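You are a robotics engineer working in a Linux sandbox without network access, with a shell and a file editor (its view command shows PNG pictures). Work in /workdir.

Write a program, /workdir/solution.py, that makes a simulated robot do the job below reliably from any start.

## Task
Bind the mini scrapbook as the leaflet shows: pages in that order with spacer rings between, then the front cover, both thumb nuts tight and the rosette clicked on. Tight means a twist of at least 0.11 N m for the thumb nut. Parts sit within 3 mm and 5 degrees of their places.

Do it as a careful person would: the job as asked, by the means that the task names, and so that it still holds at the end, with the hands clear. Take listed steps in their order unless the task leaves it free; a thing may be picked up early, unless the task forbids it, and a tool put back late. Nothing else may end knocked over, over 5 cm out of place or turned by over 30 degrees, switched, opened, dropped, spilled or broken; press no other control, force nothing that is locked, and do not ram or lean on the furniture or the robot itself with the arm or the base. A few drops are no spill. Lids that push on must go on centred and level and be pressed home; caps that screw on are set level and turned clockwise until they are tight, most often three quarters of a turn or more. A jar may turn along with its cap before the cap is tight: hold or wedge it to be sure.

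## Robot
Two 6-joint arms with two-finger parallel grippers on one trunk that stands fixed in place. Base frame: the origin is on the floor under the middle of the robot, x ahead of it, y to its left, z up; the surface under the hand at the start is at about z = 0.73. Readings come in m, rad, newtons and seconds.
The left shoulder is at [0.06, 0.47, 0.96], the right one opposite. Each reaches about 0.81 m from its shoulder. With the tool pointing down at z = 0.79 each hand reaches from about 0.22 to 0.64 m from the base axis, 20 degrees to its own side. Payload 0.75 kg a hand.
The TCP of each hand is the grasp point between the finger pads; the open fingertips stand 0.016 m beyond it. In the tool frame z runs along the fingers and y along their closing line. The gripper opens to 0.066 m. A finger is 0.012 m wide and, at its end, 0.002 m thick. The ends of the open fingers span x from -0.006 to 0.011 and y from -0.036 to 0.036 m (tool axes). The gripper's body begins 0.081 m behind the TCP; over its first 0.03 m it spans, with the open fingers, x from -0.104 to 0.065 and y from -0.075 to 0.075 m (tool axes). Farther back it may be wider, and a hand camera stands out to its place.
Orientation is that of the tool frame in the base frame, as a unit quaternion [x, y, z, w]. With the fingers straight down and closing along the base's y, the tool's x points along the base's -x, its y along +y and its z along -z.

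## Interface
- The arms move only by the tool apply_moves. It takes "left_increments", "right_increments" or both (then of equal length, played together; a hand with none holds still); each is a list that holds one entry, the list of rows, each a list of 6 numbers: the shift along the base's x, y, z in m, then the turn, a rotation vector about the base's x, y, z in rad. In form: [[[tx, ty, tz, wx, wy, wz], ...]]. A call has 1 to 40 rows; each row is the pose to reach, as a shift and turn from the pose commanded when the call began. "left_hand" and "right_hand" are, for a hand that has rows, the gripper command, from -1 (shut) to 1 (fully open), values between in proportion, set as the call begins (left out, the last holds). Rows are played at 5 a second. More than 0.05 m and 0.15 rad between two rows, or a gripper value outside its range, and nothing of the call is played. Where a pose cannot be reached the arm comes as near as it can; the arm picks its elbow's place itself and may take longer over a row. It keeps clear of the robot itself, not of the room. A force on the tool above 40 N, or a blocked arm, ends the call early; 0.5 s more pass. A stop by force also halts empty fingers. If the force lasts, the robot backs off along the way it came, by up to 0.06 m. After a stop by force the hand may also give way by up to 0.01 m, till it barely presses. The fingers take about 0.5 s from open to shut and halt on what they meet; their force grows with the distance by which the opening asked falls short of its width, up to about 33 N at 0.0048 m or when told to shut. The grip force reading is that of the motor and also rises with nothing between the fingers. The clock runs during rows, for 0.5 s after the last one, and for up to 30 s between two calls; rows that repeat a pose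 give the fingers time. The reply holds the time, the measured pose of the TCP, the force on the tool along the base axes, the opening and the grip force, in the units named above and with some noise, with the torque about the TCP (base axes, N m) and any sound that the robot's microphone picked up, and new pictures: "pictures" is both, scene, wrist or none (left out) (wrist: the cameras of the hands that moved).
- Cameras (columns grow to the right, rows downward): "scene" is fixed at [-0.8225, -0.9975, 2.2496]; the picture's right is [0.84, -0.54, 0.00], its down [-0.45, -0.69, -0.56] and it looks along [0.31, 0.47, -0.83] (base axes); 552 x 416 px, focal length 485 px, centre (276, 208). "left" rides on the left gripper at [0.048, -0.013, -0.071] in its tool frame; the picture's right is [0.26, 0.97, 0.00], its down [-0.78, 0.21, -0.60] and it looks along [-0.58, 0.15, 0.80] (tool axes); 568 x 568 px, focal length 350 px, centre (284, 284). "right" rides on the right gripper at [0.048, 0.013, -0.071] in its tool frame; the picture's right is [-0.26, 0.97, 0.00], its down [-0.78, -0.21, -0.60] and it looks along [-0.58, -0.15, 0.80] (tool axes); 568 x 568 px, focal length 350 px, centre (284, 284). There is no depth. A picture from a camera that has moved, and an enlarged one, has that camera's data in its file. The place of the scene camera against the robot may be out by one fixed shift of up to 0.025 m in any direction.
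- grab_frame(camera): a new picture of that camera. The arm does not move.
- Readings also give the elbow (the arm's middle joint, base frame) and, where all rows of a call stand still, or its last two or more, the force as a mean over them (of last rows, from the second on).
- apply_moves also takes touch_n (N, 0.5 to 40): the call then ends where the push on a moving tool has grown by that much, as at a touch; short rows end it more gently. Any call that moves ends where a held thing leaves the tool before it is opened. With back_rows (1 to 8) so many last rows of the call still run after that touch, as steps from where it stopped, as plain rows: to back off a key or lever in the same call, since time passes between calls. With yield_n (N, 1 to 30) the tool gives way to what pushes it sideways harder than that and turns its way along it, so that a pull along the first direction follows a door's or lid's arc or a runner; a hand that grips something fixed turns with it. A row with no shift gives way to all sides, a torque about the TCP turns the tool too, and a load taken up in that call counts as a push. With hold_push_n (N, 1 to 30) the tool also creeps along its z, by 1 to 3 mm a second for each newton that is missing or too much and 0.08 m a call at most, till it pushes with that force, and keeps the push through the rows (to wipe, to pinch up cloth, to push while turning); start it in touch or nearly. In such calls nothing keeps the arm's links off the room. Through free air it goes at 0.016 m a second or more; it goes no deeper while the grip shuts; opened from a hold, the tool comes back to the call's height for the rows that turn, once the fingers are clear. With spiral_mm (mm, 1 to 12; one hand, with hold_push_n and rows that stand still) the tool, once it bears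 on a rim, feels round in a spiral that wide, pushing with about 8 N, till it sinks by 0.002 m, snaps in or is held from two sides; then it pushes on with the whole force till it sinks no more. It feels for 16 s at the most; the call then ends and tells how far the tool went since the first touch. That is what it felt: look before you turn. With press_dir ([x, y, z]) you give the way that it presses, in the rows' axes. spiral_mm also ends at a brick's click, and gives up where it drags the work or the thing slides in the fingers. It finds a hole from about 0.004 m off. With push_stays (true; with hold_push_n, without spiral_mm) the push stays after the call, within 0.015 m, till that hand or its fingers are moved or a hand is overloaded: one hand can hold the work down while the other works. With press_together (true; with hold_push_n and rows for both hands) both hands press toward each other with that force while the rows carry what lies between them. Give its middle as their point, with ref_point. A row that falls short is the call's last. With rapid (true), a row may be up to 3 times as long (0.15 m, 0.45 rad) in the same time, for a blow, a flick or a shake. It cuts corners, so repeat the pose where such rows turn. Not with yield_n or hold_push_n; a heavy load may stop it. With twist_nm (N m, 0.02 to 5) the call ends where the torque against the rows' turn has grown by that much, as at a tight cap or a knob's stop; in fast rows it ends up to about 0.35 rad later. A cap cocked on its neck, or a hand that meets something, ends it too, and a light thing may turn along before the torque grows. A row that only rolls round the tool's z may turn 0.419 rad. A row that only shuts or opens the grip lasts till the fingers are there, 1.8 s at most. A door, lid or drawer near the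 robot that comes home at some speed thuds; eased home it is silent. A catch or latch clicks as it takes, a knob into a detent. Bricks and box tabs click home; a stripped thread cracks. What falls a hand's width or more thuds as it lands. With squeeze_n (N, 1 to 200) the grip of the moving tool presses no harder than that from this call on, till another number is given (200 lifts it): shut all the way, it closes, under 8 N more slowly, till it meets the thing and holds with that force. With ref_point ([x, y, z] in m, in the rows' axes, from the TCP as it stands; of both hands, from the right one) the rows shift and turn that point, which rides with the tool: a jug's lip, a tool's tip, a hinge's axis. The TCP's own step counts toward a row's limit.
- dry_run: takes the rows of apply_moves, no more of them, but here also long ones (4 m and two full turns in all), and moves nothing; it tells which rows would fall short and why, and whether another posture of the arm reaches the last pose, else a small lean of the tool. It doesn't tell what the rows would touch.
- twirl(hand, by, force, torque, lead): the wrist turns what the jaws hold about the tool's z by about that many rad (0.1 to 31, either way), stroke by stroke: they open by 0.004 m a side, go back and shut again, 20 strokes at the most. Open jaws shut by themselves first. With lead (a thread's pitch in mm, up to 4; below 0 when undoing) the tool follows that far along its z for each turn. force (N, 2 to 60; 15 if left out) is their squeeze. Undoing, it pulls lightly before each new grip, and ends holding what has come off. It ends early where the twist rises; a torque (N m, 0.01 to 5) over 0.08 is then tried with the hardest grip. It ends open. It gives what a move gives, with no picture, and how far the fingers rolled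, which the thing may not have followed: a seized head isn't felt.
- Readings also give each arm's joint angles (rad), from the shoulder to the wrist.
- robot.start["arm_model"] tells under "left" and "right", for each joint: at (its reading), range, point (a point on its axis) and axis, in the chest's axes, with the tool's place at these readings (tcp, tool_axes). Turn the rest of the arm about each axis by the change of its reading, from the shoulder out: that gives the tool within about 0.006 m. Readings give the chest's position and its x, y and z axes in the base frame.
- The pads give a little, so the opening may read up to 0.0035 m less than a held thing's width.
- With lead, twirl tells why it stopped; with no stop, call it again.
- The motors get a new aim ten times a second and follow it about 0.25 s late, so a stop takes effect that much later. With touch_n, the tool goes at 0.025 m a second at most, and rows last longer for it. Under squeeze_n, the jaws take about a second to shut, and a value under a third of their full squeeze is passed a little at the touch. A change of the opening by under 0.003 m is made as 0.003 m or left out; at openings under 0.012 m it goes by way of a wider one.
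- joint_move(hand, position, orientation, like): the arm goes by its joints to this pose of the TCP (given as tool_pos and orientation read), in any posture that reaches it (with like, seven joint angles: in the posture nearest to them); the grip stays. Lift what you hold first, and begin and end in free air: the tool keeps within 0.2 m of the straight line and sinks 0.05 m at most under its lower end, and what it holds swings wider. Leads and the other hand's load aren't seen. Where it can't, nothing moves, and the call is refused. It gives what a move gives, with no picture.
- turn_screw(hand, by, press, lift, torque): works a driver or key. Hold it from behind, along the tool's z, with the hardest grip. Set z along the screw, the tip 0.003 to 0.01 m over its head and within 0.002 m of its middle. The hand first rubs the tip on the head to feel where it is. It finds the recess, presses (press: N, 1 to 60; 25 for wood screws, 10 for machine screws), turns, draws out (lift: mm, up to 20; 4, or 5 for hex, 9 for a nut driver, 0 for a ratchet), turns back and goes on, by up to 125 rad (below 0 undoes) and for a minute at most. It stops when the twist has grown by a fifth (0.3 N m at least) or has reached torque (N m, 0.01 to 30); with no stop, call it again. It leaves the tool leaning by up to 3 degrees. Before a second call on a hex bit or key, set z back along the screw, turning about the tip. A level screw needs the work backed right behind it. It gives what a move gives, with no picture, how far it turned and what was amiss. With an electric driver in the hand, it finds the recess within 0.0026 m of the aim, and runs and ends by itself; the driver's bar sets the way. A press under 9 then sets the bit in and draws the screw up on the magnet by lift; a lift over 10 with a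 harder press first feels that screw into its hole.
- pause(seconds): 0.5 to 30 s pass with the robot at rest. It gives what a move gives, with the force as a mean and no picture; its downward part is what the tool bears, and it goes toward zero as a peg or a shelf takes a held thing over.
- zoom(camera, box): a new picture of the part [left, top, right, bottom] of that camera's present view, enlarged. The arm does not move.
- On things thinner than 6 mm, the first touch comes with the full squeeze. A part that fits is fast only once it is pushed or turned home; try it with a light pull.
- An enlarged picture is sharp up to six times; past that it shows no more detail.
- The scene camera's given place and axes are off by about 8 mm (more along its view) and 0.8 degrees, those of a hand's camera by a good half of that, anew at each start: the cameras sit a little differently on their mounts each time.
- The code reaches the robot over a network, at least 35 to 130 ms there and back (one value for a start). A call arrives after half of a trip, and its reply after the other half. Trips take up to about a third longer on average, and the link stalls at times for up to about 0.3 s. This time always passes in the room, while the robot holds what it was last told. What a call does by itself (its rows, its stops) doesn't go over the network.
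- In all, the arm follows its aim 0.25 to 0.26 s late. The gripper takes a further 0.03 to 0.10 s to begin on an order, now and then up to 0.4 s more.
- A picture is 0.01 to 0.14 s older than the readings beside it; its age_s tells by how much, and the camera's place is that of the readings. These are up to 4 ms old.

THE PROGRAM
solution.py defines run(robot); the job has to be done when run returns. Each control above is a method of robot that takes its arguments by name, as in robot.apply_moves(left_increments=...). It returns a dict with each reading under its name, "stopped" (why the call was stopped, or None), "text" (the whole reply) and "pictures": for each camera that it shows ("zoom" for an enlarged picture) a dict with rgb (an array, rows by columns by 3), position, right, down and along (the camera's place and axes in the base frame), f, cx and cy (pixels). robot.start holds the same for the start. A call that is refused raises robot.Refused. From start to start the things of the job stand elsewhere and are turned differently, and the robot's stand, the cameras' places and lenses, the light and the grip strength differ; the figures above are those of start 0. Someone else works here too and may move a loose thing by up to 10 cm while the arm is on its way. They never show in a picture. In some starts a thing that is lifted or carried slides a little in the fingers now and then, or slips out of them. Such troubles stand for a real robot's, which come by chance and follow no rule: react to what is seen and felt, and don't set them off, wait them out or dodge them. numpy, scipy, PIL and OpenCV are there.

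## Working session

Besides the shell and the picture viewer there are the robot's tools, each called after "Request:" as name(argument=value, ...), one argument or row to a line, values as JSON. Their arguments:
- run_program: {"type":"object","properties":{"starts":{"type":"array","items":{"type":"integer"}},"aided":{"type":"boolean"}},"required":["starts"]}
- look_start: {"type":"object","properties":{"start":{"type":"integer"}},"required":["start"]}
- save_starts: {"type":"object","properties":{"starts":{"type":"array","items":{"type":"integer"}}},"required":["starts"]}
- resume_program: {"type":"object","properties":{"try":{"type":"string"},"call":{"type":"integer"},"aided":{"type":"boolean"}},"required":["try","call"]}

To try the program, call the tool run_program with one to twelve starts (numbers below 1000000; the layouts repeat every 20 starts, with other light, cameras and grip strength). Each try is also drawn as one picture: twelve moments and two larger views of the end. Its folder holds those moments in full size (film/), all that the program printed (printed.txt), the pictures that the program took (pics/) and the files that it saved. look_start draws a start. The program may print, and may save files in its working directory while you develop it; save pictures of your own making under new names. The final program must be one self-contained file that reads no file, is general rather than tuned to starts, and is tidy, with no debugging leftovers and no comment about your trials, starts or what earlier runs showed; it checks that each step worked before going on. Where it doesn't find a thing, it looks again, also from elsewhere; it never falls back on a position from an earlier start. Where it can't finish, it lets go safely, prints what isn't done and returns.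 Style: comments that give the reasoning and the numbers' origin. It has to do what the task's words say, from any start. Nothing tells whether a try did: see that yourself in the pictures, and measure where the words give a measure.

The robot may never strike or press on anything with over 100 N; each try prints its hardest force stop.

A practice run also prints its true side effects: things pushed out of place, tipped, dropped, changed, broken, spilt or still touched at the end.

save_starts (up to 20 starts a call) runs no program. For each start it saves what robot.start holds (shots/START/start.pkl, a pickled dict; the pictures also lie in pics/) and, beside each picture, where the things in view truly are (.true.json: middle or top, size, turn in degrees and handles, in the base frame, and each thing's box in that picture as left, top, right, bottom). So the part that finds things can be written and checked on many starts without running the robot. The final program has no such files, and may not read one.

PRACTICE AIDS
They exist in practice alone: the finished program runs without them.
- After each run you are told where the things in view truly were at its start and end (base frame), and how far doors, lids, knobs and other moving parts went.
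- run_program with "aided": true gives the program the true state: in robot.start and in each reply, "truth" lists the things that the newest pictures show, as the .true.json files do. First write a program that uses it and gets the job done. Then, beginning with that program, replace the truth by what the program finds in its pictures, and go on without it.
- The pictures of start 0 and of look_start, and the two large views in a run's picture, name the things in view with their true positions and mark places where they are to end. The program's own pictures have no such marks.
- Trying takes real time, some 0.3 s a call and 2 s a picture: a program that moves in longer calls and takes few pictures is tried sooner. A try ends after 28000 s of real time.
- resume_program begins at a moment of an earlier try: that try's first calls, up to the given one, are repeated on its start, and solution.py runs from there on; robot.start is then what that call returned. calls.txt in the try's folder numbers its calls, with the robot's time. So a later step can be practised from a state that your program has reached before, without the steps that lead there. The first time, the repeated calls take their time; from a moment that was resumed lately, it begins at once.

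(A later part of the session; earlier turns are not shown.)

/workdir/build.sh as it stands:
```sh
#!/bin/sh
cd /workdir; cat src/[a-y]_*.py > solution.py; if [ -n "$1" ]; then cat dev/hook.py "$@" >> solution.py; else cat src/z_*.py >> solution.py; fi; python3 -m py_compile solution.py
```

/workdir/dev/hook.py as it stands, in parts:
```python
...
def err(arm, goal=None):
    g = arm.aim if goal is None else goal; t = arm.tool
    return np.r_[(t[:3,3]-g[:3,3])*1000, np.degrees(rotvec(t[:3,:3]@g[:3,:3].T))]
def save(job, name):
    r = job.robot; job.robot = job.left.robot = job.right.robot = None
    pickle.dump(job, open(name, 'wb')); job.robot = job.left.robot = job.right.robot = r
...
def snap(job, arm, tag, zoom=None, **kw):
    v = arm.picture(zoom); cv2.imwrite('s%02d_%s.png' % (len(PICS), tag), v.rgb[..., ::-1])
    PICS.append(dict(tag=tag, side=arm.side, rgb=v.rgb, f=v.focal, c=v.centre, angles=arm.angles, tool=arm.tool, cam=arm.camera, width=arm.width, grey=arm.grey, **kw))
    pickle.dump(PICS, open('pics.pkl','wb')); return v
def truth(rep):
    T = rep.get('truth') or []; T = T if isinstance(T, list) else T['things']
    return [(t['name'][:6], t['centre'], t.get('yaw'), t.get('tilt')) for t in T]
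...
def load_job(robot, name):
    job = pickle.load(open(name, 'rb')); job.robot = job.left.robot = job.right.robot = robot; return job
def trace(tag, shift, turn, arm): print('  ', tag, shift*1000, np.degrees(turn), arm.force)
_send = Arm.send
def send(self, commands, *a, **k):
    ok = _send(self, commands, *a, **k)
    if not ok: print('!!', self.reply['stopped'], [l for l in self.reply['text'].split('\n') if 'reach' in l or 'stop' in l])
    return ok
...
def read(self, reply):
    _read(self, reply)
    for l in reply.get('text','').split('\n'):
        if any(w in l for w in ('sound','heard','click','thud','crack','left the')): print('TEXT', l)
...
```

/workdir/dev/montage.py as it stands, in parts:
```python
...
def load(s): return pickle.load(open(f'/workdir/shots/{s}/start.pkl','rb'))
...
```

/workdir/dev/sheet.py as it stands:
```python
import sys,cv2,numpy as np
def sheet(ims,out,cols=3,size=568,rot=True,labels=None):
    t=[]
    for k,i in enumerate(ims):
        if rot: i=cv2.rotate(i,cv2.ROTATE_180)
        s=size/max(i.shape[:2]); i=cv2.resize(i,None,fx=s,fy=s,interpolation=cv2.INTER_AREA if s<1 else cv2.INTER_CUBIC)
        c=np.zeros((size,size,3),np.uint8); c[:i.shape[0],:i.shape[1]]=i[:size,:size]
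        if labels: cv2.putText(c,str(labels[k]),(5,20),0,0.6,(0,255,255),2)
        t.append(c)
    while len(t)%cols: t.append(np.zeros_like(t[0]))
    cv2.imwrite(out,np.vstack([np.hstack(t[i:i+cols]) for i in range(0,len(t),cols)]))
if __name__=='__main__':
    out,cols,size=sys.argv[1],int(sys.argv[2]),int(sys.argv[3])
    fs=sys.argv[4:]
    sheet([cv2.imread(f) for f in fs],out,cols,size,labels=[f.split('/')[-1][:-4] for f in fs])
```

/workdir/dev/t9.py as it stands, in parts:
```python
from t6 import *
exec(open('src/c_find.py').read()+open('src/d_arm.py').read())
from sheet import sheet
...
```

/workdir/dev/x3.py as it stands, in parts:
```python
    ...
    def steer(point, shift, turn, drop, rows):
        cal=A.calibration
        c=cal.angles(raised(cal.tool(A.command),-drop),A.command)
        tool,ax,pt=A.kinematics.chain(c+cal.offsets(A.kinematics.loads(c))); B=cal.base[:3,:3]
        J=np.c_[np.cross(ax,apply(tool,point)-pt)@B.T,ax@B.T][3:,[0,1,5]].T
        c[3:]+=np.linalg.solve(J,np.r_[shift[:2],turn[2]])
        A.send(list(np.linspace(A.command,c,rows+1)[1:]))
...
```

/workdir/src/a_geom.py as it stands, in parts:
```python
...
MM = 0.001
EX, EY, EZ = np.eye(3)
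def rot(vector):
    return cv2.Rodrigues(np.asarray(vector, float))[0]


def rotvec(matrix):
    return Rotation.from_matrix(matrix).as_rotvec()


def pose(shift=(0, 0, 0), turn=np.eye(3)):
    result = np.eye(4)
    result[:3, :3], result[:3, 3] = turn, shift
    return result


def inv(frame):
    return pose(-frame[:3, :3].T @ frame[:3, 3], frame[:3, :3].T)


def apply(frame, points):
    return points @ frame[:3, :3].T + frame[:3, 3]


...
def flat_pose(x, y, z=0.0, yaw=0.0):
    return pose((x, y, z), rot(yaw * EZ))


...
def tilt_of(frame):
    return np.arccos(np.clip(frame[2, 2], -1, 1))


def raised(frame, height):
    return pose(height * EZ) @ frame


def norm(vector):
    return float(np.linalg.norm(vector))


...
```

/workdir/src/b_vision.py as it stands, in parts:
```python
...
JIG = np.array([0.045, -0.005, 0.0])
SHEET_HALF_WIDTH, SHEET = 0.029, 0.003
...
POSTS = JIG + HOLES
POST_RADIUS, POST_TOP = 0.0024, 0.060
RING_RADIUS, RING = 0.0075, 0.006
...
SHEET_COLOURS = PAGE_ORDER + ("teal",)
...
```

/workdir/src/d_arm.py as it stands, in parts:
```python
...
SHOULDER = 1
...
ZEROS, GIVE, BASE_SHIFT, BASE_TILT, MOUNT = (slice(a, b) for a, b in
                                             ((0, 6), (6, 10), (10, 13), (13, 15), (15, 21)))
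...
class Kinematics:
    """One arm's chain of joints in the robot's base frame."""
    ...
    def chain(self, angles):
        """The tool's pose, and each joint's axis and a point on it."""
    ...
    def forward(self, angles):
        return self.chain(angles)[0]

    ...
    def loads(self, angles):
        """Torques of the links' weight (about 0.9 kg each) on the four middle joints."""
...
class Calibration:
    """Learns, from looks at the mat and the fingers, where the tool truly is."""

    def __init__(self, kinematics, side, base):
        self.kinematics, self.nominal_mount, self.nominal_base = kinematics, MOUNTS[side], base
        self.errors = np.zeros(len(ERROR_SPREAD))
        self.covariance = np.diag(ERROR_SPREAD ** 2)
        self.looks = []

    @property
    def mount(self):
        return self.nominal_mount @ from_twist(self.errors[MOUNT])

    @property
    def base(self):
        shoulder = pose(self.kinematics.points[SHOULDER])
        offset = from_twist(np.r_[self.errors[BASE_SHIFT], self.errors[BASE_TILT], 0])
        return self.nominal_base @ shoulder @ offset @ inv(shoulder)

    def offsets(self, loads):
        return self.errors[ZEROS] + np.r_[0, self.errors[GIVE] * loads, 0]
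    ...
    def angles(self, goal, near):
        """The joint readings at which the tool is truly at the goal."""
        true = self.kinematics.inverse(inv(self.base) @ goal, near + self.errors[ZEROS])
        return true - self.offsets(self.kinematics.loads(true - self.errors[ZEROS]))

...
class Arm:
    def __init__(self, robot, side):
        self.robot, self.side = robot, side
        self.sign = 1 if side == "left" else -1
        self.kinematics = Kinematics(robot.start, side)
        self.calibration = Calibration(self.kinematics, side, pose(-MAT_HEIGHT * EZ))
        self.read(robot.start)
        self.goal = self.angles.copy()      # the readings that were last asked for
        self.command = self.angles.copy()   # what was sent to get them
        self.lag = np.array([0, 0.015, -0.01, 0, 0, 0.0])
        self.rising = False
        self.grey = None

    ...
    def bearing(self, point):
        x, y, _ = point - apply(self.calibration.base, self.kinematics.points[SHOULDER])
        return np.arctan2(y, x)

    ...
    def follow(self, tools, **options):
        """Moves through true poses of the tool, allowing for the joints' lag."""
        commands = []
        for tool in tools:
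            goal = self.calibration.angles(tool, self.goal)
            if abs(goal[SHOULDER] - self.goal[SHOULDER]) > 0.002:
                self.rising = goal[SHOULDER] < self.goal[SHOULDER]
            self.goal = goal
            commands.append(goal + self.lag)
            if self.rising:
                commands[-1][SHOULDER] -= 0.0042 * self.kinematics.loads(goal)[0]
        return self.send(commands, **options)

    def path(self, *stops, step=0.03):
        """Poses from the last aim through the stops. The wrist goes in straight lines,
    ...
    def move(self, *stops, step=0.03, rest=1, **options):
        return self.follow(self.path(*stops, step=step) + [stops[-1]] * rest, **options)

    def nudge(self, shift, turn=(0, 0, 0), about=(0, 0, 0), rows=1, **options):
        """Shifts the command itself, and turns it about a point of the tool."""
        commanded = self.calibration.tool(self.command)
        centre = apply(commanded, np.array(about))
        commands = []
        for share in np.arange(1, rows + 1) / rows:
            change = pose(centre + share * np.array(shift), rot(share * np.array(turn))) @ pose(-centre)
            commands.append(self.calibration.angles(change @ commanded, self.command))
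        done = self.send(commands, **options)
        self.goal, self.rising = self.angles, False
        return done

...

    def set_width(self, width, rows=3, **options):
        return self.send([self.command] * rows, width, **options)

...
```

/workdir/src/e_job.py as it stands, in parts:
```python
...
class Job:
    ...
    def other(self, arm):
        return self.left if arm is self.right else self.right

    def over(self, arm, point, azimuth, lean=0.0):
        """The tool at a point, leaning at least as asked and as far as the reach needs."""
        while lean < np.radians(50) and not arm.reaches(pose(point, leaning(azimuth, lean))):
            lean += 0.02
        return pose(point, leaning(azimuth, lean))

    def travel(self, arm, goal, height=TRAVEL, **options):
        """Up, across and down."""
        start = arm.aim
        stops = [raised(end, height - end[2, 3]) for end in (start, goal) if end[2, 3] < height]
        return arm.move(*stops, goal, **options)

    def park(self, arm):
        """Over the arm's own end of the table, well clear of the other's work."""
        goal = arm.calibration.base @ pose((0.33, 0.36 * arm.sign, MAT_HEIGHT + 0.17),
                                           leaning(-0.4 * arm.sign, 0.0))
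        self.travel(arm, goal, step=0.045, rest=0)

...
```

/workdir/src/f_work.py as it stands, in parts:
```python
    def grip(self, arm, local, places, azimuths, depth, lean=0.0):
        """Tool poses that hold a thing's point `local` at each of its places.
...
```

```bash
cd /workdir; head -30 runs/015_start0/printed.txt | sed 's/ \+/ /g' | cut -c1-170
```

```text
0 1 3 arr [-0.6 2.1 16.1] e [ 2.5 -4.4 -1.7 3.3 -2.7 -4.5] tilt [ 0.3 0.6 -0.3]
 r [-0.6 -0.1 0.5 0.9 0.5 0.5 0.3 0.2 -0.2] t [-0.6 -0.8 -0.7 -1. -1.1 -1. -1.3 -1.2 -1.2] dz [-2.2 -1.3 -3.6 -2.6 -2.9 -2.8 -3.2 -2.8]
0.5 1 3 arr [-0.2 0.2 15.5] e [-0.5 -2.2 -8.5 2.7 6.4 -4.4] tilt [0.4 0.3 0. ]
 r [-1. -2. 0.5 0.6 0.9 0.2 0.4 -0.3 -0.2] t [ 0.1 -0.7 0.4 -0.2 -0.1 0.1 -0.3 -0. 0. ] dz [-6. -0.9 -2.6 -1.9 -3.6 -2.6 -3.6 -2.4]
0.8 1 3 arr [ 0.1 -0.3 14.9] e [-0.7 -7.9 0.8 1.2 -1.1 0.1] tilt [ 0.6 0.3 -0.1]
 r [-0.8 -0.4 -0.6 0.3 1.4 -0.3 -0.4 -0.5 -0.2] t [-0.3 -0.3 -0.3 0.7 0.2 0.4 0.1 -0.6 0.1] dz [-1.5 -4.5 -3.1 -1.5 -3.8 -1.8 -2.6 -3.2]
0.5 3 3 arr [-1.7 -0.3 14.6] e [ -1. 2.4 -20. 2.1 11.5 -4.4] tilt [0.6 0.3 0.2]
 r [-2.2 0. 0.5 1.3 0.2 0.4 0.3 0.6 0.2] t [-0.3 -0.4 0.3 0.3 0.4 0.3 -0.4 -0.4 0.5] dz [-1.5 -2.5 -1.6 -4.3 -1.2 -4.4 -0.5 -4.7]
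0.8 3 3 arr [-0.4 0.3 16. ] e [-0.2 -2.8 -5.5 2.3 2.1 -6.7] tilt [ 0.6 0.7 -0.2]
 r [-1.5 -0.9 0.2 -0.5 -0.5 0.5 2.2 -0.3 -1.1] t [ 0.1 -0.4 -0.6 -0.2 0.9 0.1 0.4 -1. -0.6] dz [-2.9 -5.8 -3. -0.3 -2.2 -1.5 -5.1 -2.6]
0.5 1 1.5 arr [-0. -0.1 15.8] e [ 0.2 -6.1 0.3 -0.7 -1.9 -1.2] tilt [ 0.6 0.5 -0.1]
 r [-0.6 -0.7 -1.6 -0.7 0.3 -0.3 0.1 0.4 -0.3] t [-0.3 0. -0.1 0. -0.1 0. 0.1 -0.1 -0.2] dz [-1.6 -4. -1.6 -1.4 -1.3 -0.3 -0.8 -3. ]
0.5 3 5 arr [-1.5 0.1 15.3] e [ -0.1 0.2 -13.4 1.3 4.9 -1.8] tilt [1. 0.8 0. ]
 r [-0.6 -0.9 1.8 0.3 1.2 0.1 -0.3 -1.1 -2.2] t [-0.2 -0.6 -0. 0.4 -0.3 -0.2 -0.1 0.1 0.1] dz [-6.4 -2.8 -6.4 -2.2 -4.8 -5.9 -6.8 -6.6]
0 1 3 arr [-0.4 -0.1 12.1] e [ 0.1 -10.5 1.2 -0.3 -0.3 2.2] tilt [ 0.6 0.6 -0.3]
 r [-0.5 -1.2 -1.4 -0.9 -0.8 -0.4 -0.7 -0.4 -0.2] t [-0.2 -0.1 0.1 -0.1 -0. 0. -0.1 -0.1 -0.3] dz [-2.6 -2.6 -1.4 -2.5 -2.4 -3.6 -3. -3.4]
0.5 1 3 arr [-1.2 -0.5 9. ] e [ -0.6 -15.9 3.7 -0.2 -4. 0.8] tilt [ 0.6 0.3 -0.4]
 r [-1.3 -0.1 -1.2 -0.1 2. 0.5 -0.5 -0.6 0.3] t [-0.3 -0.8 0.6 0.5 0.3 0.6 -0.7 -0.6 -0.3] dz [-4.1 -4.6 0.4 -1. -4.7 -3.4 -3.5 -1.9]
0.8 1 3 arr [-0.9 -0.1 13.1] e [-0.6 -9.3 3.1 2.2 -6.2 -2.1] tilt [ 0.5 0.1 -0. ]
 r [-1.3 -0.6 0.6 -0.3 0.7 -0.2 -0.2 0.1 0.2] t [-0.3 -0.7 0.2 0.4 0.2 0.2 0. 0.1 -0.1] dz [-3.8 -0.1 -3.8 0. -4.5 -1.4 -2.5 -4. ]
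0.5 3 3 arr [-1.2 -0.9 12.7] e [-0.6 -6.1 -5. -2.3 0.2 -0.4] tilt [ 0.7 0.4 -0. ]
 r [-0.4 -0. 0.2 -0.7 -0.4 -0.1 0.5 0.8 -0.7] t [-0.7 -0.5 1.5 0.8 0.2 0. 0. -0. 0.1] dz [-2.3 -4.1 -6.1 -0.8 -1.6 -3.1 -2.5 -5.6]
0.8 3 3 arr [-1.4 -1.1 11.5] e [ -1.5 -14.9 10.8 0.2 -14.1 -3. ] tilt [0.5 0.1 0. ]
 r [-0.4 -1.1 -0.2 1.5 0.7 -0.4 -0.6 0.6 -0.1] t [-0.5 -0.1 0.6 0.7 -0.4 -0.2 -0.2 -0.1 0.1] dz [-5. -0.7 0.1 -2.9 -3.7 -1.1 -2.7 -3.5]
0.5 1 1.5 arr [-1. -0.7 13.6] e [ -0.7 -10.1 6.6 -0.9 -9.9 -1.1] tilt [0.6 0.1 0. ]
 r [-0.2 0.1 -0.6 -0.8 -0.5 -0.5 -0.2 -0.4 0.2] t [-0.3 0.2 0. 0. -0.1 0.2 -0. 0.2 0.5] dz [-3.9 -2.3 -0.3 -1.2 -1. -2.5 -1.5 -4.1]
0.5 3 5 arr [-1. -0.2 11.9] e [ 0.1 -11.1 3.1 -1.4 -5.5 0. ] tilt [0.5 0.5 0.1]
 r [-0.3 -0.3 -0.3 -0. -1.2 0.7 -1. -0.7 -0.7] t [ 0.2 0.3 -0.3 -0.4 -0.3 0.3 -0.1 -0.4 -0.4] dz [-4. -5.2 -4.8 -9.1 -5. -5.8 -2.3 -5.8]
0 1 3 arr [ 2. -0.7 23. ] e [-1.1 1.6 1.6 -2.1 -5.5 5.1] tilt [0.5 0.7 0.2]
 r [-0.8 -0.7 -0. -0.5 -0.5 0.1 0.1 -0.2 -0. ] t [-0.3 -0.2 -0.2 -0.2 -0.3 -0.1 -0.1 -0.2 -0.1] dz [-2.6 -2.6 -2.9 -3.1 -3.2 -2.3 -3. -3.4]
```

```bash
cd /workdir
python3 - <<'E'
s=open('src/d_arm.py').read()
a=s.index("    def nudge("); b=s.index("    def set_width(")
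new='''    def steer(self, point, drop, shift=np.zeros(3), yaw=0.0, **options):
        """One step down. The wrist alone makes the sideways shift of a point of the tool,
        since the big joints stick for several millimetres; it tilts 0.3 degrees per mm."""
        calibration = self.calibration
        command = calibration.angles(raised(calibration.tool(self.command), -drop), self.command)
        tool, axes, points = self.kinematics.chain(self.angles + calibration.errors[ZEROS])
        turn = calibration.base[:3, :3].T
        effect = np.c_[np.cross(axes, apply(tool, point) - points) @ turn[:, :2], axes @ turn[:, 2]]
        command[3:] += np.linalg.lstsq(effect[3:].T, np.r_[shift[:2], yaw], rcond=0.02)[0]
        rows = 1 + int(abs(drop) / (4 * MM))
        done = self.send(np.linspace(self.command, command, rows + 1)[1:], **options)
        self.goal, self.rising = self.angles, False
        return done

    def miss(self, goal, point):
        """How far a point of the tool is from where the goal has it, and the turn about z."""
        tool = self.tool
        return apply(tool, point) - apply(goal, point), rotvec(tool[:3, :3] @ goal[:3, :3].T)[2]

    def descend(self, goal, point, clearance, tolerance, play=0.05):
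        """Brings a point of the tool down through free air to `clearance` over its goal.

        The shoulder has 25 mm of play when it reverses, so the hand only goes down. A plain
        step strays by 0.3 mm and a steered one by twice that, so the last must be plain.
        """
        plain = False
        for _ in range(24):
            shift, yaw = self.miss(goal, point)
            trace('desc', shift, yaw, self)
            left = shift[2] - clearance
            centred = norm(shift[:2]) < tolerance + 0.05 * max(left, 0) and abs(yaw) < play
            if centred and plain and left < MM:
                return True
            if shift[2] < min(clearance - 2 * MM, 0.5 * MM):
                break
            if centred:
                self.steer(point, np.clip(0.65 * left, 1.2 * MM, 12 * MM))
            else:
                self.steer(point, np.clip(0.3 * left, 0, 6 * MM), -0.7 * shift, -0.7 * yaw)
            plain = centred
        return False

    def sink(self, goal, point, preload, step=2 * MM):
        """Goes on straight down to the goal; False if something holds the tool up.

        The arm is a spring of about 0.6 N per mm, so the lead of the command, which stops
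        growing at `preload`, sets the push.
        """
        lead = 0.0
        while True:
            shift, yaw = self.miss(goal, point)
            trace('sink %.1f' % (lead * 1000), shift, yaw, self)
            if shift[2] < 0.8 * MM or lead > preload:
                return shift[2] < 0.8 * MM
            drop = np.clip(0.7 * shift[2], 1.5 * MM, step)
            self.steer(point, drop)
            lead = max(0.9 * lead + drop - (shift[2] - self.miss(goal, point)[0][2]), 0)

'''
s=s[:a]+new+s[b:]
s=s.replace('''        self.lag = np.array([0, 0.015, -0.01, 0, 0, 0.0])
''','')
s=s.replace('''            commands.append(goal + self.lag)
            if self.rising:
                commands[-1][SHOULDER] -= 0.0042 * self.kinematics.loads(goal)[0]
''','''            load = self.kinematics.loads(goal)[0]
            sag = 0.0042 * load * self.rising + max(0.0035 * (load - 9), 0)
            commands.append(goal - sag * np.eye(6)[SHOULDER])
''')
s=s.replace('''    @property
    def tool(self):
        return self.calibration.tool(self.angles)
''','''    def take_over(self):
        """Rows count from the last command, which is unknown until one is given outright."""
        tool = self.kinematics.forward(self.angles)
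        self.command = self.goal = self.angles
        self.read(self.robot.joint_move(
            hand=self.side, position=tool[:3, 3].tolist(),
            orientation=Rotation.from_matrix(tool[:3, :3]).as_quat().tolist(),
            like=np.insert(self.angles, 2, 0).tolist()))

    @property
    def tool(self):
        return self.calibration.tool(self.angles)
''')
open('src/d_arm.py','w').write(s)
s=open('dev/hook.py').read()
s=s.replace("def trace(tag, shift, turn, arm): print('  ', tag, shift*1000, np.degrees(turn), arm.force)","def trace(tag, shift, turn, arm): print('  ', tag, shift*1000, '%.1f'%np.degrees(turn), arm.force)")
open('dev/hook.py','w').write(s)
E
cat > dev/x2.py <<'E'
def run(robot):
    job = load_job(robot, '/workdir/runs/011_start0/job.pkl'); L, R = job.left, job.right
    L.take_over(); R.take_over()
    Z=[184,150,384,350]; last=[L]
    def do(A, thing, local, seat, azs, depth, opening, squeeze, key, down):
        if last[0] is not A: job.park(last[0])
        last[0]=A
        pick, put = job.grip(A, local, [thing.place, seat], azs, depth, np.radians(10))
        print('==',A.side,thing.name,'lean', np.degrees(np.pi-tilt_of(pick)))
        point = apply(inv(pick)@thing.place, local)
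        job.travel(A, raised(pick,.03), width=opening); print('load',A.kinematics.loads(A.angles)[0],'e',(A.command-A.angles)*1e3); snap(job,A,'pre',place=thing.place)
        A.descend(pick, point, 0, 1.2*MM)
        A.set_width(0, 7, squeeze_n=squeeze); print('closed', A.width, A.reply[A.side+'_grasp_force'], err(A,pick))
        held = inv(A.tool)@thing.place; job.supply.remove(thing); A.goal=A.angles
        A.move(raised(A.tool,.03),step=.01); print('lifted',A.width,err(A))
        c = apply(held, local); held = pose((0,-c[1],0))@held
        yaw = 0 if isinstance(thing,Sheet) else azs[1]-azs[0]
        put = seat@flat_pose(0,0,0,yaw)@inv(held); top = raised(put, POST_TOP-seat[2,3]); point=apply(held,key)
        job.travel(A, raised(top,.022), top[2,3]+.035); print('load',A.kinematics.loads(A.angles)[0],'e',(A.command-A.angles)*1e3); snap(job,A,'hover',held=held)
        if not isinstance(thing,Sheet): snap(job,A,'hoverz',Z,held=held)
        for k in range(4):
            if A.descend(top, point, 2*MM, .6*MM, .02 if isinstance(thing,Sheet) else 1): break
            A.move(raised(top,.035),raised(top,.022),step=.012)
        ok = A.sink(raised(top,-5*MM), point, 5*MM); print('engaged',ok)
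        snap(job,A,'in',None if isinstance(thing,Sheet) else Z,held=held)
        if not ok: raise Exception('blocked')
        A.sink(raised(put,min(down,POST_TOP-seat[2,3]-8*MM)),point,8*MM,10*MM)
        A.set_width(opening); A.goal=A.angles; A.move(raised(top,.03),step=.012); print('up',err(A)); snap(job,A,'after',seat=seat)
        print([t for t in truth(A.reply) if abs(t[1][1]+.0)<.06 and t[1][0]>.43 and t[1][2]>.748+seat[2,3]])
        thing.place=seat; job.book.append(thing); save(job,'job%d.pkl'%len(job.book))
    z=SHEET
    for colour in SHEET_COLOURS:
        sheet=[t for t in job.supply if t.colour==colour][0]; A=L if sheet.place[1,3]>0 else R
        do(A, sheet, np.array([0,.048,SHEET/2]), flat_pose(*JIG[:2],z), [-A.sign*np.pi/2]*2, 5*MM, .066, 12, np.array([0,.056,0]), 2.5*MM); z+=SHEET
        if colour=='teal': break
        for B in (A,job.other(A)):
            p=POSTS[1 if B is L else 0]
            r=min([t for t in job.supply if t.colour=='wood' and t.place[1,3]*B.sign>0],key=lambda t:t.place[0,3])
            do(B, r, np.array([0,0,RING/2]), flat_pose(*p[:2],z), [B.bearing(r.place[:3,3]), B.bearing(p)-.2*B.sign], 7*MM, .034, 30, np.zeros(3), 25*MM)
        z+=RING
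    job.park(last[0]); save(job,'jobend.pkl')
E
./build.sh dev/x2.py
```

```text
(no output)
```

Request:
resume_program(
  try="011_start0",
  call=39,
  aided=true,
)

```text
start 0: the program crashed; ended at 171 s after 104 calls; force stops 0; side effects: mini ring is still touched; picture: runs/016_start0/film.png
truly, at the start (base frame, m): photo page middle [0.433, -0.22, 0.759], turned -90.0 degrees; spacer ring middle [0.333, 0.3, 0.757], turned -90.0 degrees; spacer ring middle [0.333, -0.34, 0.757], turned -90.0 degrees; photo page middle [0.533, 0.17, 0.759], turned -90.0 degrees; spacer ring middle [0.383, 0.3, 0.757], turned -90.0 degrees; spacer ring middle [0.383, -0.34, 0.757], turned -90.0 degrees; photo page middle [0.333, -0.22, 0.759], turned -90.0 degrees; spacer ring middle [0.433, -0.34, 0.757], turned -90.0 degrees; photo page middle [0.333, 0.17, 0.759], turned -90.0 degrees; spacer ring middle [0.483, -0.34, 0.757], turned -90.0 degrees; photo page middle [0.533, -0.22, 0.759], turned -90.0 degrees; spacer ring middle [0.533, -0.34, 0.757], turned -90.0 degrees; front cover middle [0.433, 0.17, 0.758], turned -90.0 degrees; thumb nut middle [0.358, 0.045, 0.753], turned 90.0 degrees; thumb nut middle [0.34, -0.013, 0.753], turned 114.0 degrees; snap rosette middle [0.358, -0.082, 0.757], turned 90.0 degrees
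truly, at the end (base frame, m): photo page middle [0.434, -0.218, 0.759], turned -90.0 degrees; spacer ring middle [0.498, 0.029, 0.811], turned -126.0 degrees; spacer ring middle [0.459, 0.032, 0.754], turned -50.0 degrees; photo page middle [0.533, 0.171, 0.759], turned -90.0 degrees; spacer ring middle [0.383, -0.34, 0.757], turned -90.0 degrees; photo page middle [0.333, -0.219, 0.759], turned -90.0 degrees; spacer ring middle [0.433, -0.34, 0.757], turned -90.0 degrees; photo page middle [0.333, 0.171, 0.759], turned -90.0 degrees; spacer ring middle [0.483, -0.34, 0.757], turned -90.0 degrees; photo page middle [0.533, -0.219, 0.759], turned -90.0 degrees; spacer ring middle [0.533, -0.34, 0.757], turned -90.0 degrees; front cover middle [0.433, 0.17, 0.758], turned -90.0 degrees; snap rosette middle [0.358, -0.082, 0.757], turned 90.0 degrees; back cover middle [0.478, -0.025, 0.778], turned -90.0 degrees; binding board middle [0.433, -0.02, 0.744], turned -90.0 degrees; mini scrapbook leaflet middle [0.743, -0.128, 0.863], turned -82.0 degrees
.2]
   sink 0.0 [-0.38  0.26  7.42] 0.2 [-3.6 -4.4  3.2]
   sink 0.3 [-0.59  1.41  5.73] 0.2 [3.  4.1 6.5]
   sink 2.3 [-0.54  1.93  5.73] 0.2 [2.3 3.7 5.7]
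   sink 0.2 [-0.8   0.95  1.92] 0.2 [-2.8 -4.3  3.2]
   sink 0.0 [-0.69  1.05  0.12] 0.2 [-2.8 -2.5  3.5]
engaged True
   sink 0.0 [-0.69  1.05 24.12] 0.2 [-2.8 -2.5  3.5]
   sink 1.7 [-0.22  1.43 15.82] -0.0 [1.3 0.9 3.9]
   sink 2.3 [0.14 1.41 6.63] -0.0 [1.6 2.1 4.7]
   sink 1.4 [0.05 1.55 1.32] 0.1 [1.6 1.  4.1]
   sink 1.8 [0.05 1.54 0.32] 0.1 [2.1 3.1 3.7]
up [ 2.06  0.79  1.9  -0.45 -0.4   0.37]
[('back c', [0.478, -0.024, 0.778], -90.0, 0)]
== left spacer ring lean 13.437746770784932
load 4.894698186699849 e [-0.23 -7.52  3.27 -4.23 -4.88  3.46]
   desc [-0.89  0.1  28.04] -0.0 [ 1.  -0.7  4.3]
   desc [-0.5  -0.11 16.73] 0.1 [ 0.3 -0.8  5. ]
   desc [ 0.03 -0.23  6.73] -0.0 [ 0.9 -0.3  4.8]
   desc [-0.11 -0.49  1.58] -0.0 [ 1.1 -1.6  5.5]
   desc [-0.14 -0.28  0.57] -0.0 [ 1.8 -1.5  5.4]
closed 0.0132 32.8 [-0.11 -0.12  0.35  0.2   0.66 -0.05]
lifted 0.0128 [-3.27  2.12 -6.28  0.7   0.96 -0.04]
load 10.476727588490586 e [  0.03 -22.2    9.82   2.   -15.83  -1.76]
   desc [-2.02  2.4  14.06] 0.0 [-17.2  15.1   0.1]
   desc [-1.72  1.43 11.05] -0.0 [-13.7  13.4   1.4]
   desc [ 0.84 -0.82  8.74] 0.1 [ 3.9 -3.5  3.4]
   desc [-0.   -0.    4.84] -0.0 [ 6.4 -6.   3.6]
   desc [-0.12  0.07  4.53] 0.1 [-5.1  5.3  1.5]
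   desc [ 0.53 -0.47  4.53] 0.1 [ 1.7 -1.7  2.4]
   desc [ 0.32 -0.09  2.03] 0.1 [ 4.9 -5.5  2.1]
   sink 0.0 [ 0.32 -0.09  7.03] 0.1 [ 4.9 -5.5  2.1]
   sink 1.9 [ 0.84 -0.51  6.93] 0.1 [ 2.5 -3.2  3.3]
   sink 2.5 [ 0.52 -0.4   5.73] 0.1 [-5.7  5.6  2.6]
   sink 3.5 [ 1.36 -1.14  4.93] 0.1 [ 0.4 -0.7  4.6]
   sink 5.0 [ 1.79 -1.5   4.82] 0.1 [ 1.3 -1.   6.9]
engaged False
Traceback (most recent call last):
  File "solution.py", line 1005, in run
    do(B, r, np.array([0,0,RING/2]), flat_pose(*p[:2],z), [B.bearing(r.place[:3,3]), B.bearing(p)-.2*B.sign], 7*MM, .034, 30, np.zeros(3), 25*MM)
    ~~^^^^^^^^^^^^^^^^^^^^^^^^^^^^^^^^^^^^^^^^^^^^^^^^^^^^^^^^^^^^^^^^^^^^^^^^^^^^^^^^^^^^^^^^^^^^^^^^^^^^^^^^^^^^^^^^^^^^^^^^^^^^^^^^^^^^^^^^^^^
  File "solution.py", line 992, in do
    if not ok: raise Exception('blocked')
               ^^^^^^^^^^^^^^^^^^^^^^^^^^
Exception: blocked
```

```bash
cd /workdir; grep -v '^  ' runs/016_start0/printed.txt | sed 's/ \+/ /g' | cut -c1-220 | head -120
```

```text
== right pink page lean 27.188733853924703
load 7.751147032234011 e [ -0.43 -0.56 -1.25 9.9 -3.33 -12.07]
closed 0.0576 9.5 [ 1.17 0.09 -1.58 0.02 -0.73 -0.18]
TEXT stopped in row 5 (right hand): the held thing left the tool; the commanded pose is now the measured one
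!! stopped in row 5 (right hand): the held thing left the tool; the commanded pose is now the measured one ['stopped in row 5 (right hand): the held thing left the tool; the commanded pose is now the measured one']
lifted 0.0336 [0. 0. 0. 0. 0. 0.]
load 10.534526914277073 e [ 3.16 -8.75 16.7 5.34 -14.69 -5.76]
engaged True
up [ 4.22 -0.91 4.07 0.13 -0.66 -0.18]
[('back c', [0.478, -0.025, 0.778], -89.0, 0)]
== right spacer ring lean 19.16732472209317
load 4.232921408540081 e [ -26.2 29.14 14.56 118.99 -36.36 -129.84]
closed 0.0128 33.1 [ 0.81 0.32 0.53 -1.14 -0.2 0.29]
lifted 0.0128 [ 0.27 -0.35 5.54 -0.88 -0.08 -0.25]
load 10.5620577961312 e [ 0.1 -13.56 26.51 19.3 -16.2 -7.8 ]
engaged True
up [ 2.06 0.79 1.9 -0.45 -0.4 0.37]
[('back c', [0.478, -0.024, 0.778], -90.0, 0)]
== left spacer ring lean 13.437746770784932
load 4.894698186699849 e [-0.23 -7.52 3.27 -4.23 -4.88 3.46]
closed 0.0132 32.8 [-0.11 -0.12 0.35 0.2 0.66 -0.05]
lifted 0.0128 [-3.27 2.12 -6.28 0.7 0.96 -0.04]
load 10.476727588490586 e [ 0.03 -22.2 9.82 2. -15.83 -1.76]
engaged False
Traceback (most recent call last):
Exception: blocked
```

```bash
cd /workdir; ls runs/016_start0; head -12 runs/016_start0/printed.txt | cut -c1-150; cat > dev/x3.py <<'E'
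def run(robot):
    job = load_job(robot, '/workdir/runs/011_start0/job.pkl'); L, R = job.left, job.right
    A=L; A.take_over()
    np.set_printoptions(precision=1)
    point=np.array([.0035,0,.01])
    for p,leans in ((POSTS[1],(13,21,29,37)),(POSTS[1]+[.03,-.03,0],(27,34,41))):
     for lean in leans:
      p=p*[1,1,0]+[0,0,.075]; az=A.bearing(p); Rz=rot(-az*EZ); goal=job.over(A,p,az,np.radians(lean))
      sh=apply(A.calibration.base,A.kinematics.points[1]); print('lean %.0f reach %.3f'%(180-np.degrees(tilt_of(goal)),norm(apply(goal,-.2*EZ)-sh)))
      job.travel(A,raised(goal,.06))
      for rows,drop in ((1,2),(1,4),(4,4)):
        A.goal=A.angles; A.move(raised(goal,.075),raised(goal,.055),step=.01); E=[]
        for k in range(10):
            c=A.calibration.angles(raised(A.calibration.tool(A.command),-drop*MM),A.command); A.send(np.linspace(A.command,c,rows+1)[1:])
            s,t=A.miss(goal,point); E.append(Rz@s*1e3)
        E=np.array(E); d=np.diff(E,axis=0); print('  ',rows,drop,'r',E[:,0],'sd',d.std(0))
E
./build.sh dev/x3.py
```

```text
calls.txt
film
film.png
job1.pkl
job2.pkl
pics
pics.pkl
printed.txt
s00_pre.png
s01_hover.png
s02_in.png
s03_after.png
s04_pre.png
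s05_hover.png
s06_hoverz.png
s07_in.png
s08_after.png
s09_pre.png
s10_hover.png
s11_hoverz.png
s12_in.png
solution.py
== right pink page lean 27.188733853924703
load 7.751147032234011 e [ -0.43  -0.56  -1.25   9.9   -3.33 -12.07]
   desc [-1.38 -1.34 28.82] -0.1 [2.6 0.9 3.7]
   desc [-2.06 -1.37 16.16] 0.1 [0.5 0.4 4.7]
   desc [-1.45  0.2  10.25] 0.2 [2.6 0.4 4.4]
   desc [-0.96  0.02  4.63] -0.0 [ 0.5 -0.1  3.9]
   desc [-1.29 -0.1   1.72] 0.1 [-0.7  0.5  4.4]
   desc [-2.2  -0.54 -0.5 ] -0.0 [-4.7 -2.6  4.5]
   desc [-0.63 -0.79 -0.8 ] -0.0 [-4.7 -2.7  3.5]
   desc [-0.94 -0.79 -2.  ] -0.0 [-6.3 -4.1  4.3]
closed 0.0576 9.5 [ 1.17  0.09 -1.58  0.02 -0.73 -0.18]
TEXT stopped in row 5 (right hand): the held thing left the tool; the commanded pose is now the measured one
```

Request:
resume_program(
  try="011_start0",
  call=39,
  aided=true,
)

```text
start 0: the program ran to its end; ended at 324 s after 239 calls; force stops 0; side effects: none; picture: runs/017_start0/film.png
truly, at the start (base frame, m): photo page middle [0.433, -0.22, 0.759], turned -90.0 degrees; spacer ring middle [0.333, 0.3, 0.757], turned -90.0 degrees; spacer ring middle [0.333, -0.34, 0.757], turned -90.0 degrees; photo page middle [0.533, 0.17, 0.759], turned -90.0 degrees; spacer ring middle [0.383, 0.3, 0.757], turned -90.0 degrees; spacer ring middle [0.383, -0.34, 0.757], turned -90.0 degrees; photo page middle [0.333, -0.22, 0.759], turned -90.0 degrees; spacer ring middle [0.433, -0.34, 0.757], turned -90.0 degrees; photo page middle [0.333, 0.17, 0.759], turned -90.0 degrees; spacer ring middle [0.483, -0.34, 0.757], turned -90.0 degrees; photo page middle [0.533, -0.22, 0.759], turned -90.0 degrees; spacer ring middle [0.533, -0.34, 0.757], turned -90.0 degrees;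 front cover middle [0.433, 0.17, 0.758], turned -90.0 degrees; thumb nut middle [0.358, 0.045, 0.753], turned 90.0 degrees; thumb nut middle [0.34, -0.013, 0.753], turned 114.0 degrees; snap rosette middle [0.358, -0.082, 0.757], turned 90.0 degrees
truly, at the end (base frame, m): photo page middle [0.433, -0.22, 0.759], turned -90.0 degrees; spacer ring middle [0.333, -0.34, 0.757], turned -90.0 degrees; photo page middle [0.533, 0.17, 0.759], turned -90.0 degrees; spacer ring middle [0.383, -0.34, 0.757], turned -90.0 degrees; photo page middle [0.333, -0.22, 0.759], turned -90.0 degrees; spacer ring middle [0.433, -0.34, 0.757], turned -90.0 degrees; photo page middle [0.333, 0.17, 0.759], turned -90.0 degrees; spacer ring middle [0.483, -0.34, 0.757], turned -90.0 degrees; photo page middle [0.533, -0.22, 0.759], turned -90.0 degrees; spacer ring middle [0.533, -0.34, 0.757], turned -90.0 degrees; front cover middle [0.433, 0.17, 0.758], turned -90.0 degrees; snap rosette middle [0.358, -0.082, 0.757], turned 90.0 degrees; back cover middle [0.478, -0.025, 0.778], turned -90.0 degrees; binding board middle [0.433, -0.02, 0.744], turned -90.0 degrees; mini scrapbook leaflet middle [0.743, -0.128, 0.863], turned -82.0 degrees; pink baby t-shirt middle [0.66, -0.566, 0.752], its own corners (two of the hem, then the upper outer ends) [[0.707, -0.593, 0.732], [0.647, -0.623, 0.732], [0.612, -0.595, 0.731], [0.738, -0.499, 0.731]], the middle of its top edge [0.631, -0.573, 0.76], 28% lying open
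lean 13 reach 0.578
   1 2 r [-1.5 -0.9 -0.4 -1.1 -0.1 -0.3 -0.7 -1.5 -1.  -1.4] sd [0.6 0.2 1. ]
   1 4 r [-2.  -1.5 -1.9 -1.4 -1.  -0.4 -0.4 -1.1 -0.9 -0.8] sd [0.4 0.1 0.8]
   4 4 r [-1.6 -0.5 -1.  -1.4 -1.5 -0.9 -0.6 -1.4 -1.3 -0.6] sd [0.6 0.2 0.9]
lean 21 reach 0.551
   1 2 r [ 0.  -0.8 -1.1 -1.8 -2.1 -1.  -0.4 -0.3 -0.  -0.7] sd [0.6 0.1 1. ]
   1 4 r [-0.6 -0.7 -0.   0.1 -0.1 -0.6 -0.1 -0.1 -0.8 -0.5] sd [0.4 0.1 0.9]
   4 4 r [-1.2 -0.4 -0.   0.  -0.4 -0.6 -1.3 -0.7 -0.2 -1. ] sd [0.5 0.1 0.7]
lean 29 reach 0.525
   1 2 r [ 0.4 -0.1  0.  -0.4  0.3 -0.2 -0.3  0.2 -0.4 -0.1] sd [0.5 0.1 0.9]
   1 4 r [ 0.8  0.1  0.  -0.3  0.   0.1  0.4 -0.3  0.3 -0.4] sd [0.4 0.2 0.5]
   4 4 r [-0.2  0.2  0.4 -0.1 -0.2  0.3 -0.3 -0.3  0.2 -0.4] sd [0.4 0.1 0.4]
lean 37 reach 0.500
   1 2 r [-1.2 -1.3 -0.9 -0.4 -0.6 -0.9 -0.7 -0.9 -1.5 -1.8] sd [0.3 0.2 0.7]
   1 4 r [-0.6 -0.2  0.1 -0.3 -0.8  0.1 -0.4 -0.3 -0.  -0.9] sd [0.5 0.1 0.9]
   4 4 r [ 0.8  0.6  0.1 -0.2 -1.3 -1.1 -0.6 -0.3 -0.5 -0.5] sd [0.4 0.2 0.7]
lean 27 reach 0.573
   1 2 r [-0.9 -0.2  0.5  0.3  0.7 -0.2 -0.6  0.4  0.5 -0.4] sd [0.7 0.1 1.2]
   1 4 r [0.6 0.4 0.8 1.2 1.5 1.7 0.8 1.1 0.4 0.6] sd [0.5 0.1 1. ]
   4 4 r [ 1.5  0.3  0.6  1.  -0.1  0.2  0.3  0.6  0.9 -0.2] sd [0.7 0.2 1.5]
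lean 34 reach 0.551
   1 2 r [0.5 0.8 0.8 0.9 1.1 1.3 1.2 1.1 0.9 0.5] sd [0.2 0.2 0.5]
   1 4 r [ 0.6  1.1  1.   1.2  1.1  0.4 -0.3  0.7  1.   1.2] sd [0.5 0.2 1.5]
   4 4 r [1.5 1.  0.8 0.9 0.8 1.5 1.  0.4 0.5 0.5] sd [0.4 0.2 0.3]
lean 41 reach 0.531
   1 2 r [0.6 1.1 0.2 0.2 0.3 0.6 0.4 0.7 0.9 0.6] sd [0.4 0.2 0.5]
   1 4 r [1.3 1.1 1.  1.4 1.6 1.6 0.9 1.1 0.9 1.2] sd [0.3 0.2 0.5]
   4 4 r [0.7 0.9 1.1 1.4 1.4 1.7 1.8 1.  1.3 1.1] sd [0.3 0.1 0.9]
```

View /workdir/runs/016_start0/film.png

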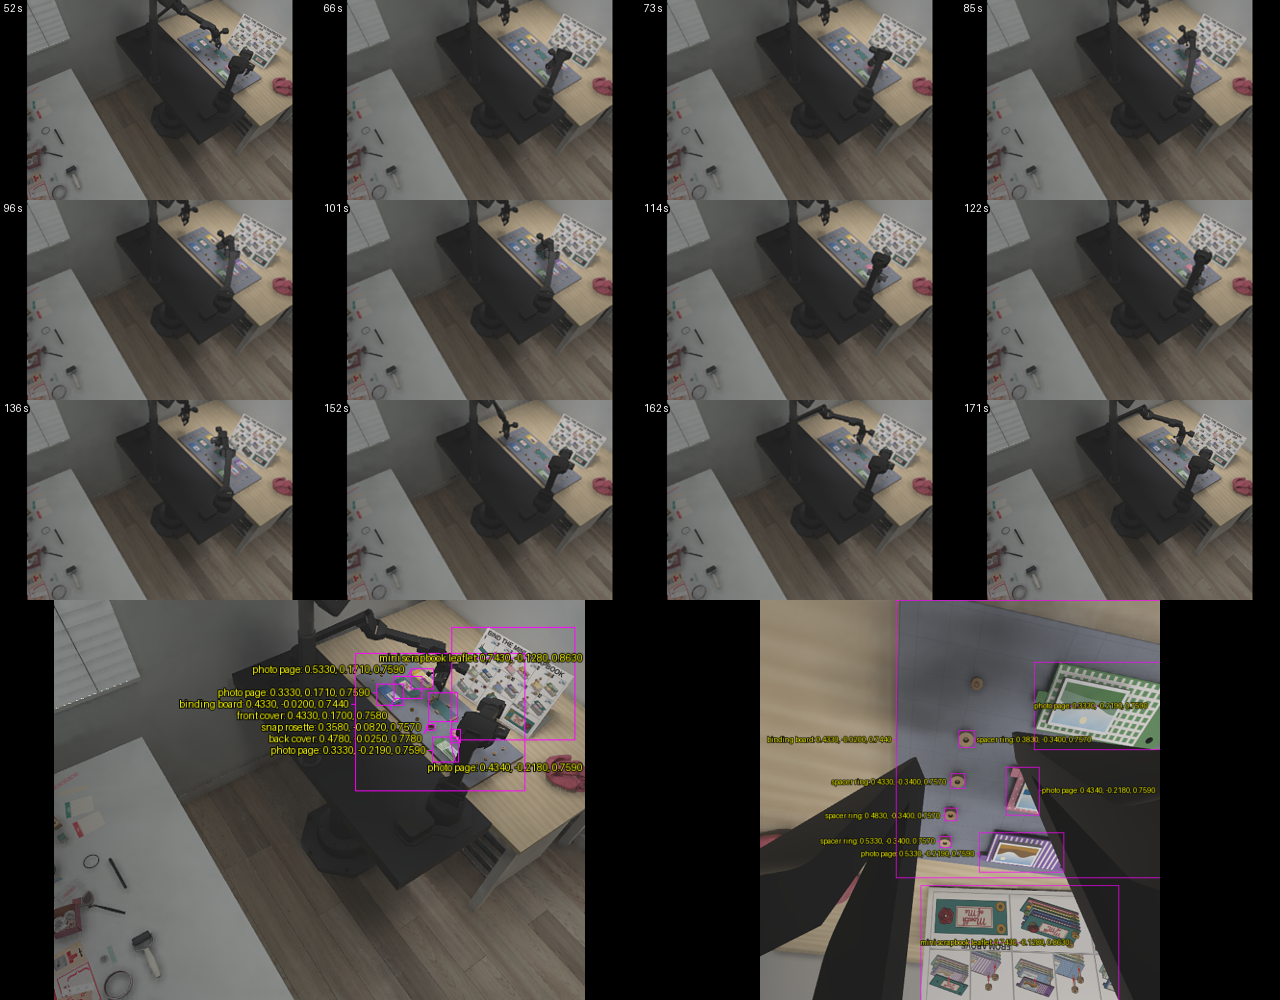

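```bash
cd /workdir; python3 - <<'E'
import pickle,numpy as np,sys
sys.path.insert(0,'/workdir'); from solution import *
np.set_printoptions(precision=1, suppress=True, linewidth=220)
D,kd=pickle.load(open('runs/012_start0/D.pkl','rb')); K=Kinematics.__new__(Kinematics); K.__dict__.update(kd)
P=np.array([K.forward(d['q'])[:3,3]-K.points[1] for d in D if d['j']==1]); r=np.linalg.norm(P,axis=1)*1e3; print((r-r.mean())[:62])
E
python3 dev/sheet.py dev/a.png 3 600 runs/016_start0/s00*.png runs/016_start0/s04*.png runs/016_start0/s06*.png runs/016_start0/s07*.png runs/016_start0/s11*.png runs/016_start0/s12*.png
```

```text
[-0.4  0.7  0.2 -0.1 -1.1 -1.  -0.3  0.4  0.3  0.4 -0.6 -0.8 -1.1  0.5  0.1 -1.  -1.1 -0.1  0.6 -0.6 -0.9 -0.2 -0.1 -0.5 -1.  -0.  -0.  -0.1 -0.7 -0.4 -1.2 -0.5 -1.3 -0.2 -0.3 -0.7 -0.6 -1.1 -1.  -1.1  0.1  0.2 -0.6
 -0.4  0.6  0.7  0.8  0.2  0.5  0.2  0.3  0.3  0.1  0.7  0.7  0.   0.4 -0.1  1.4  0.9  0.5  1. ]
```

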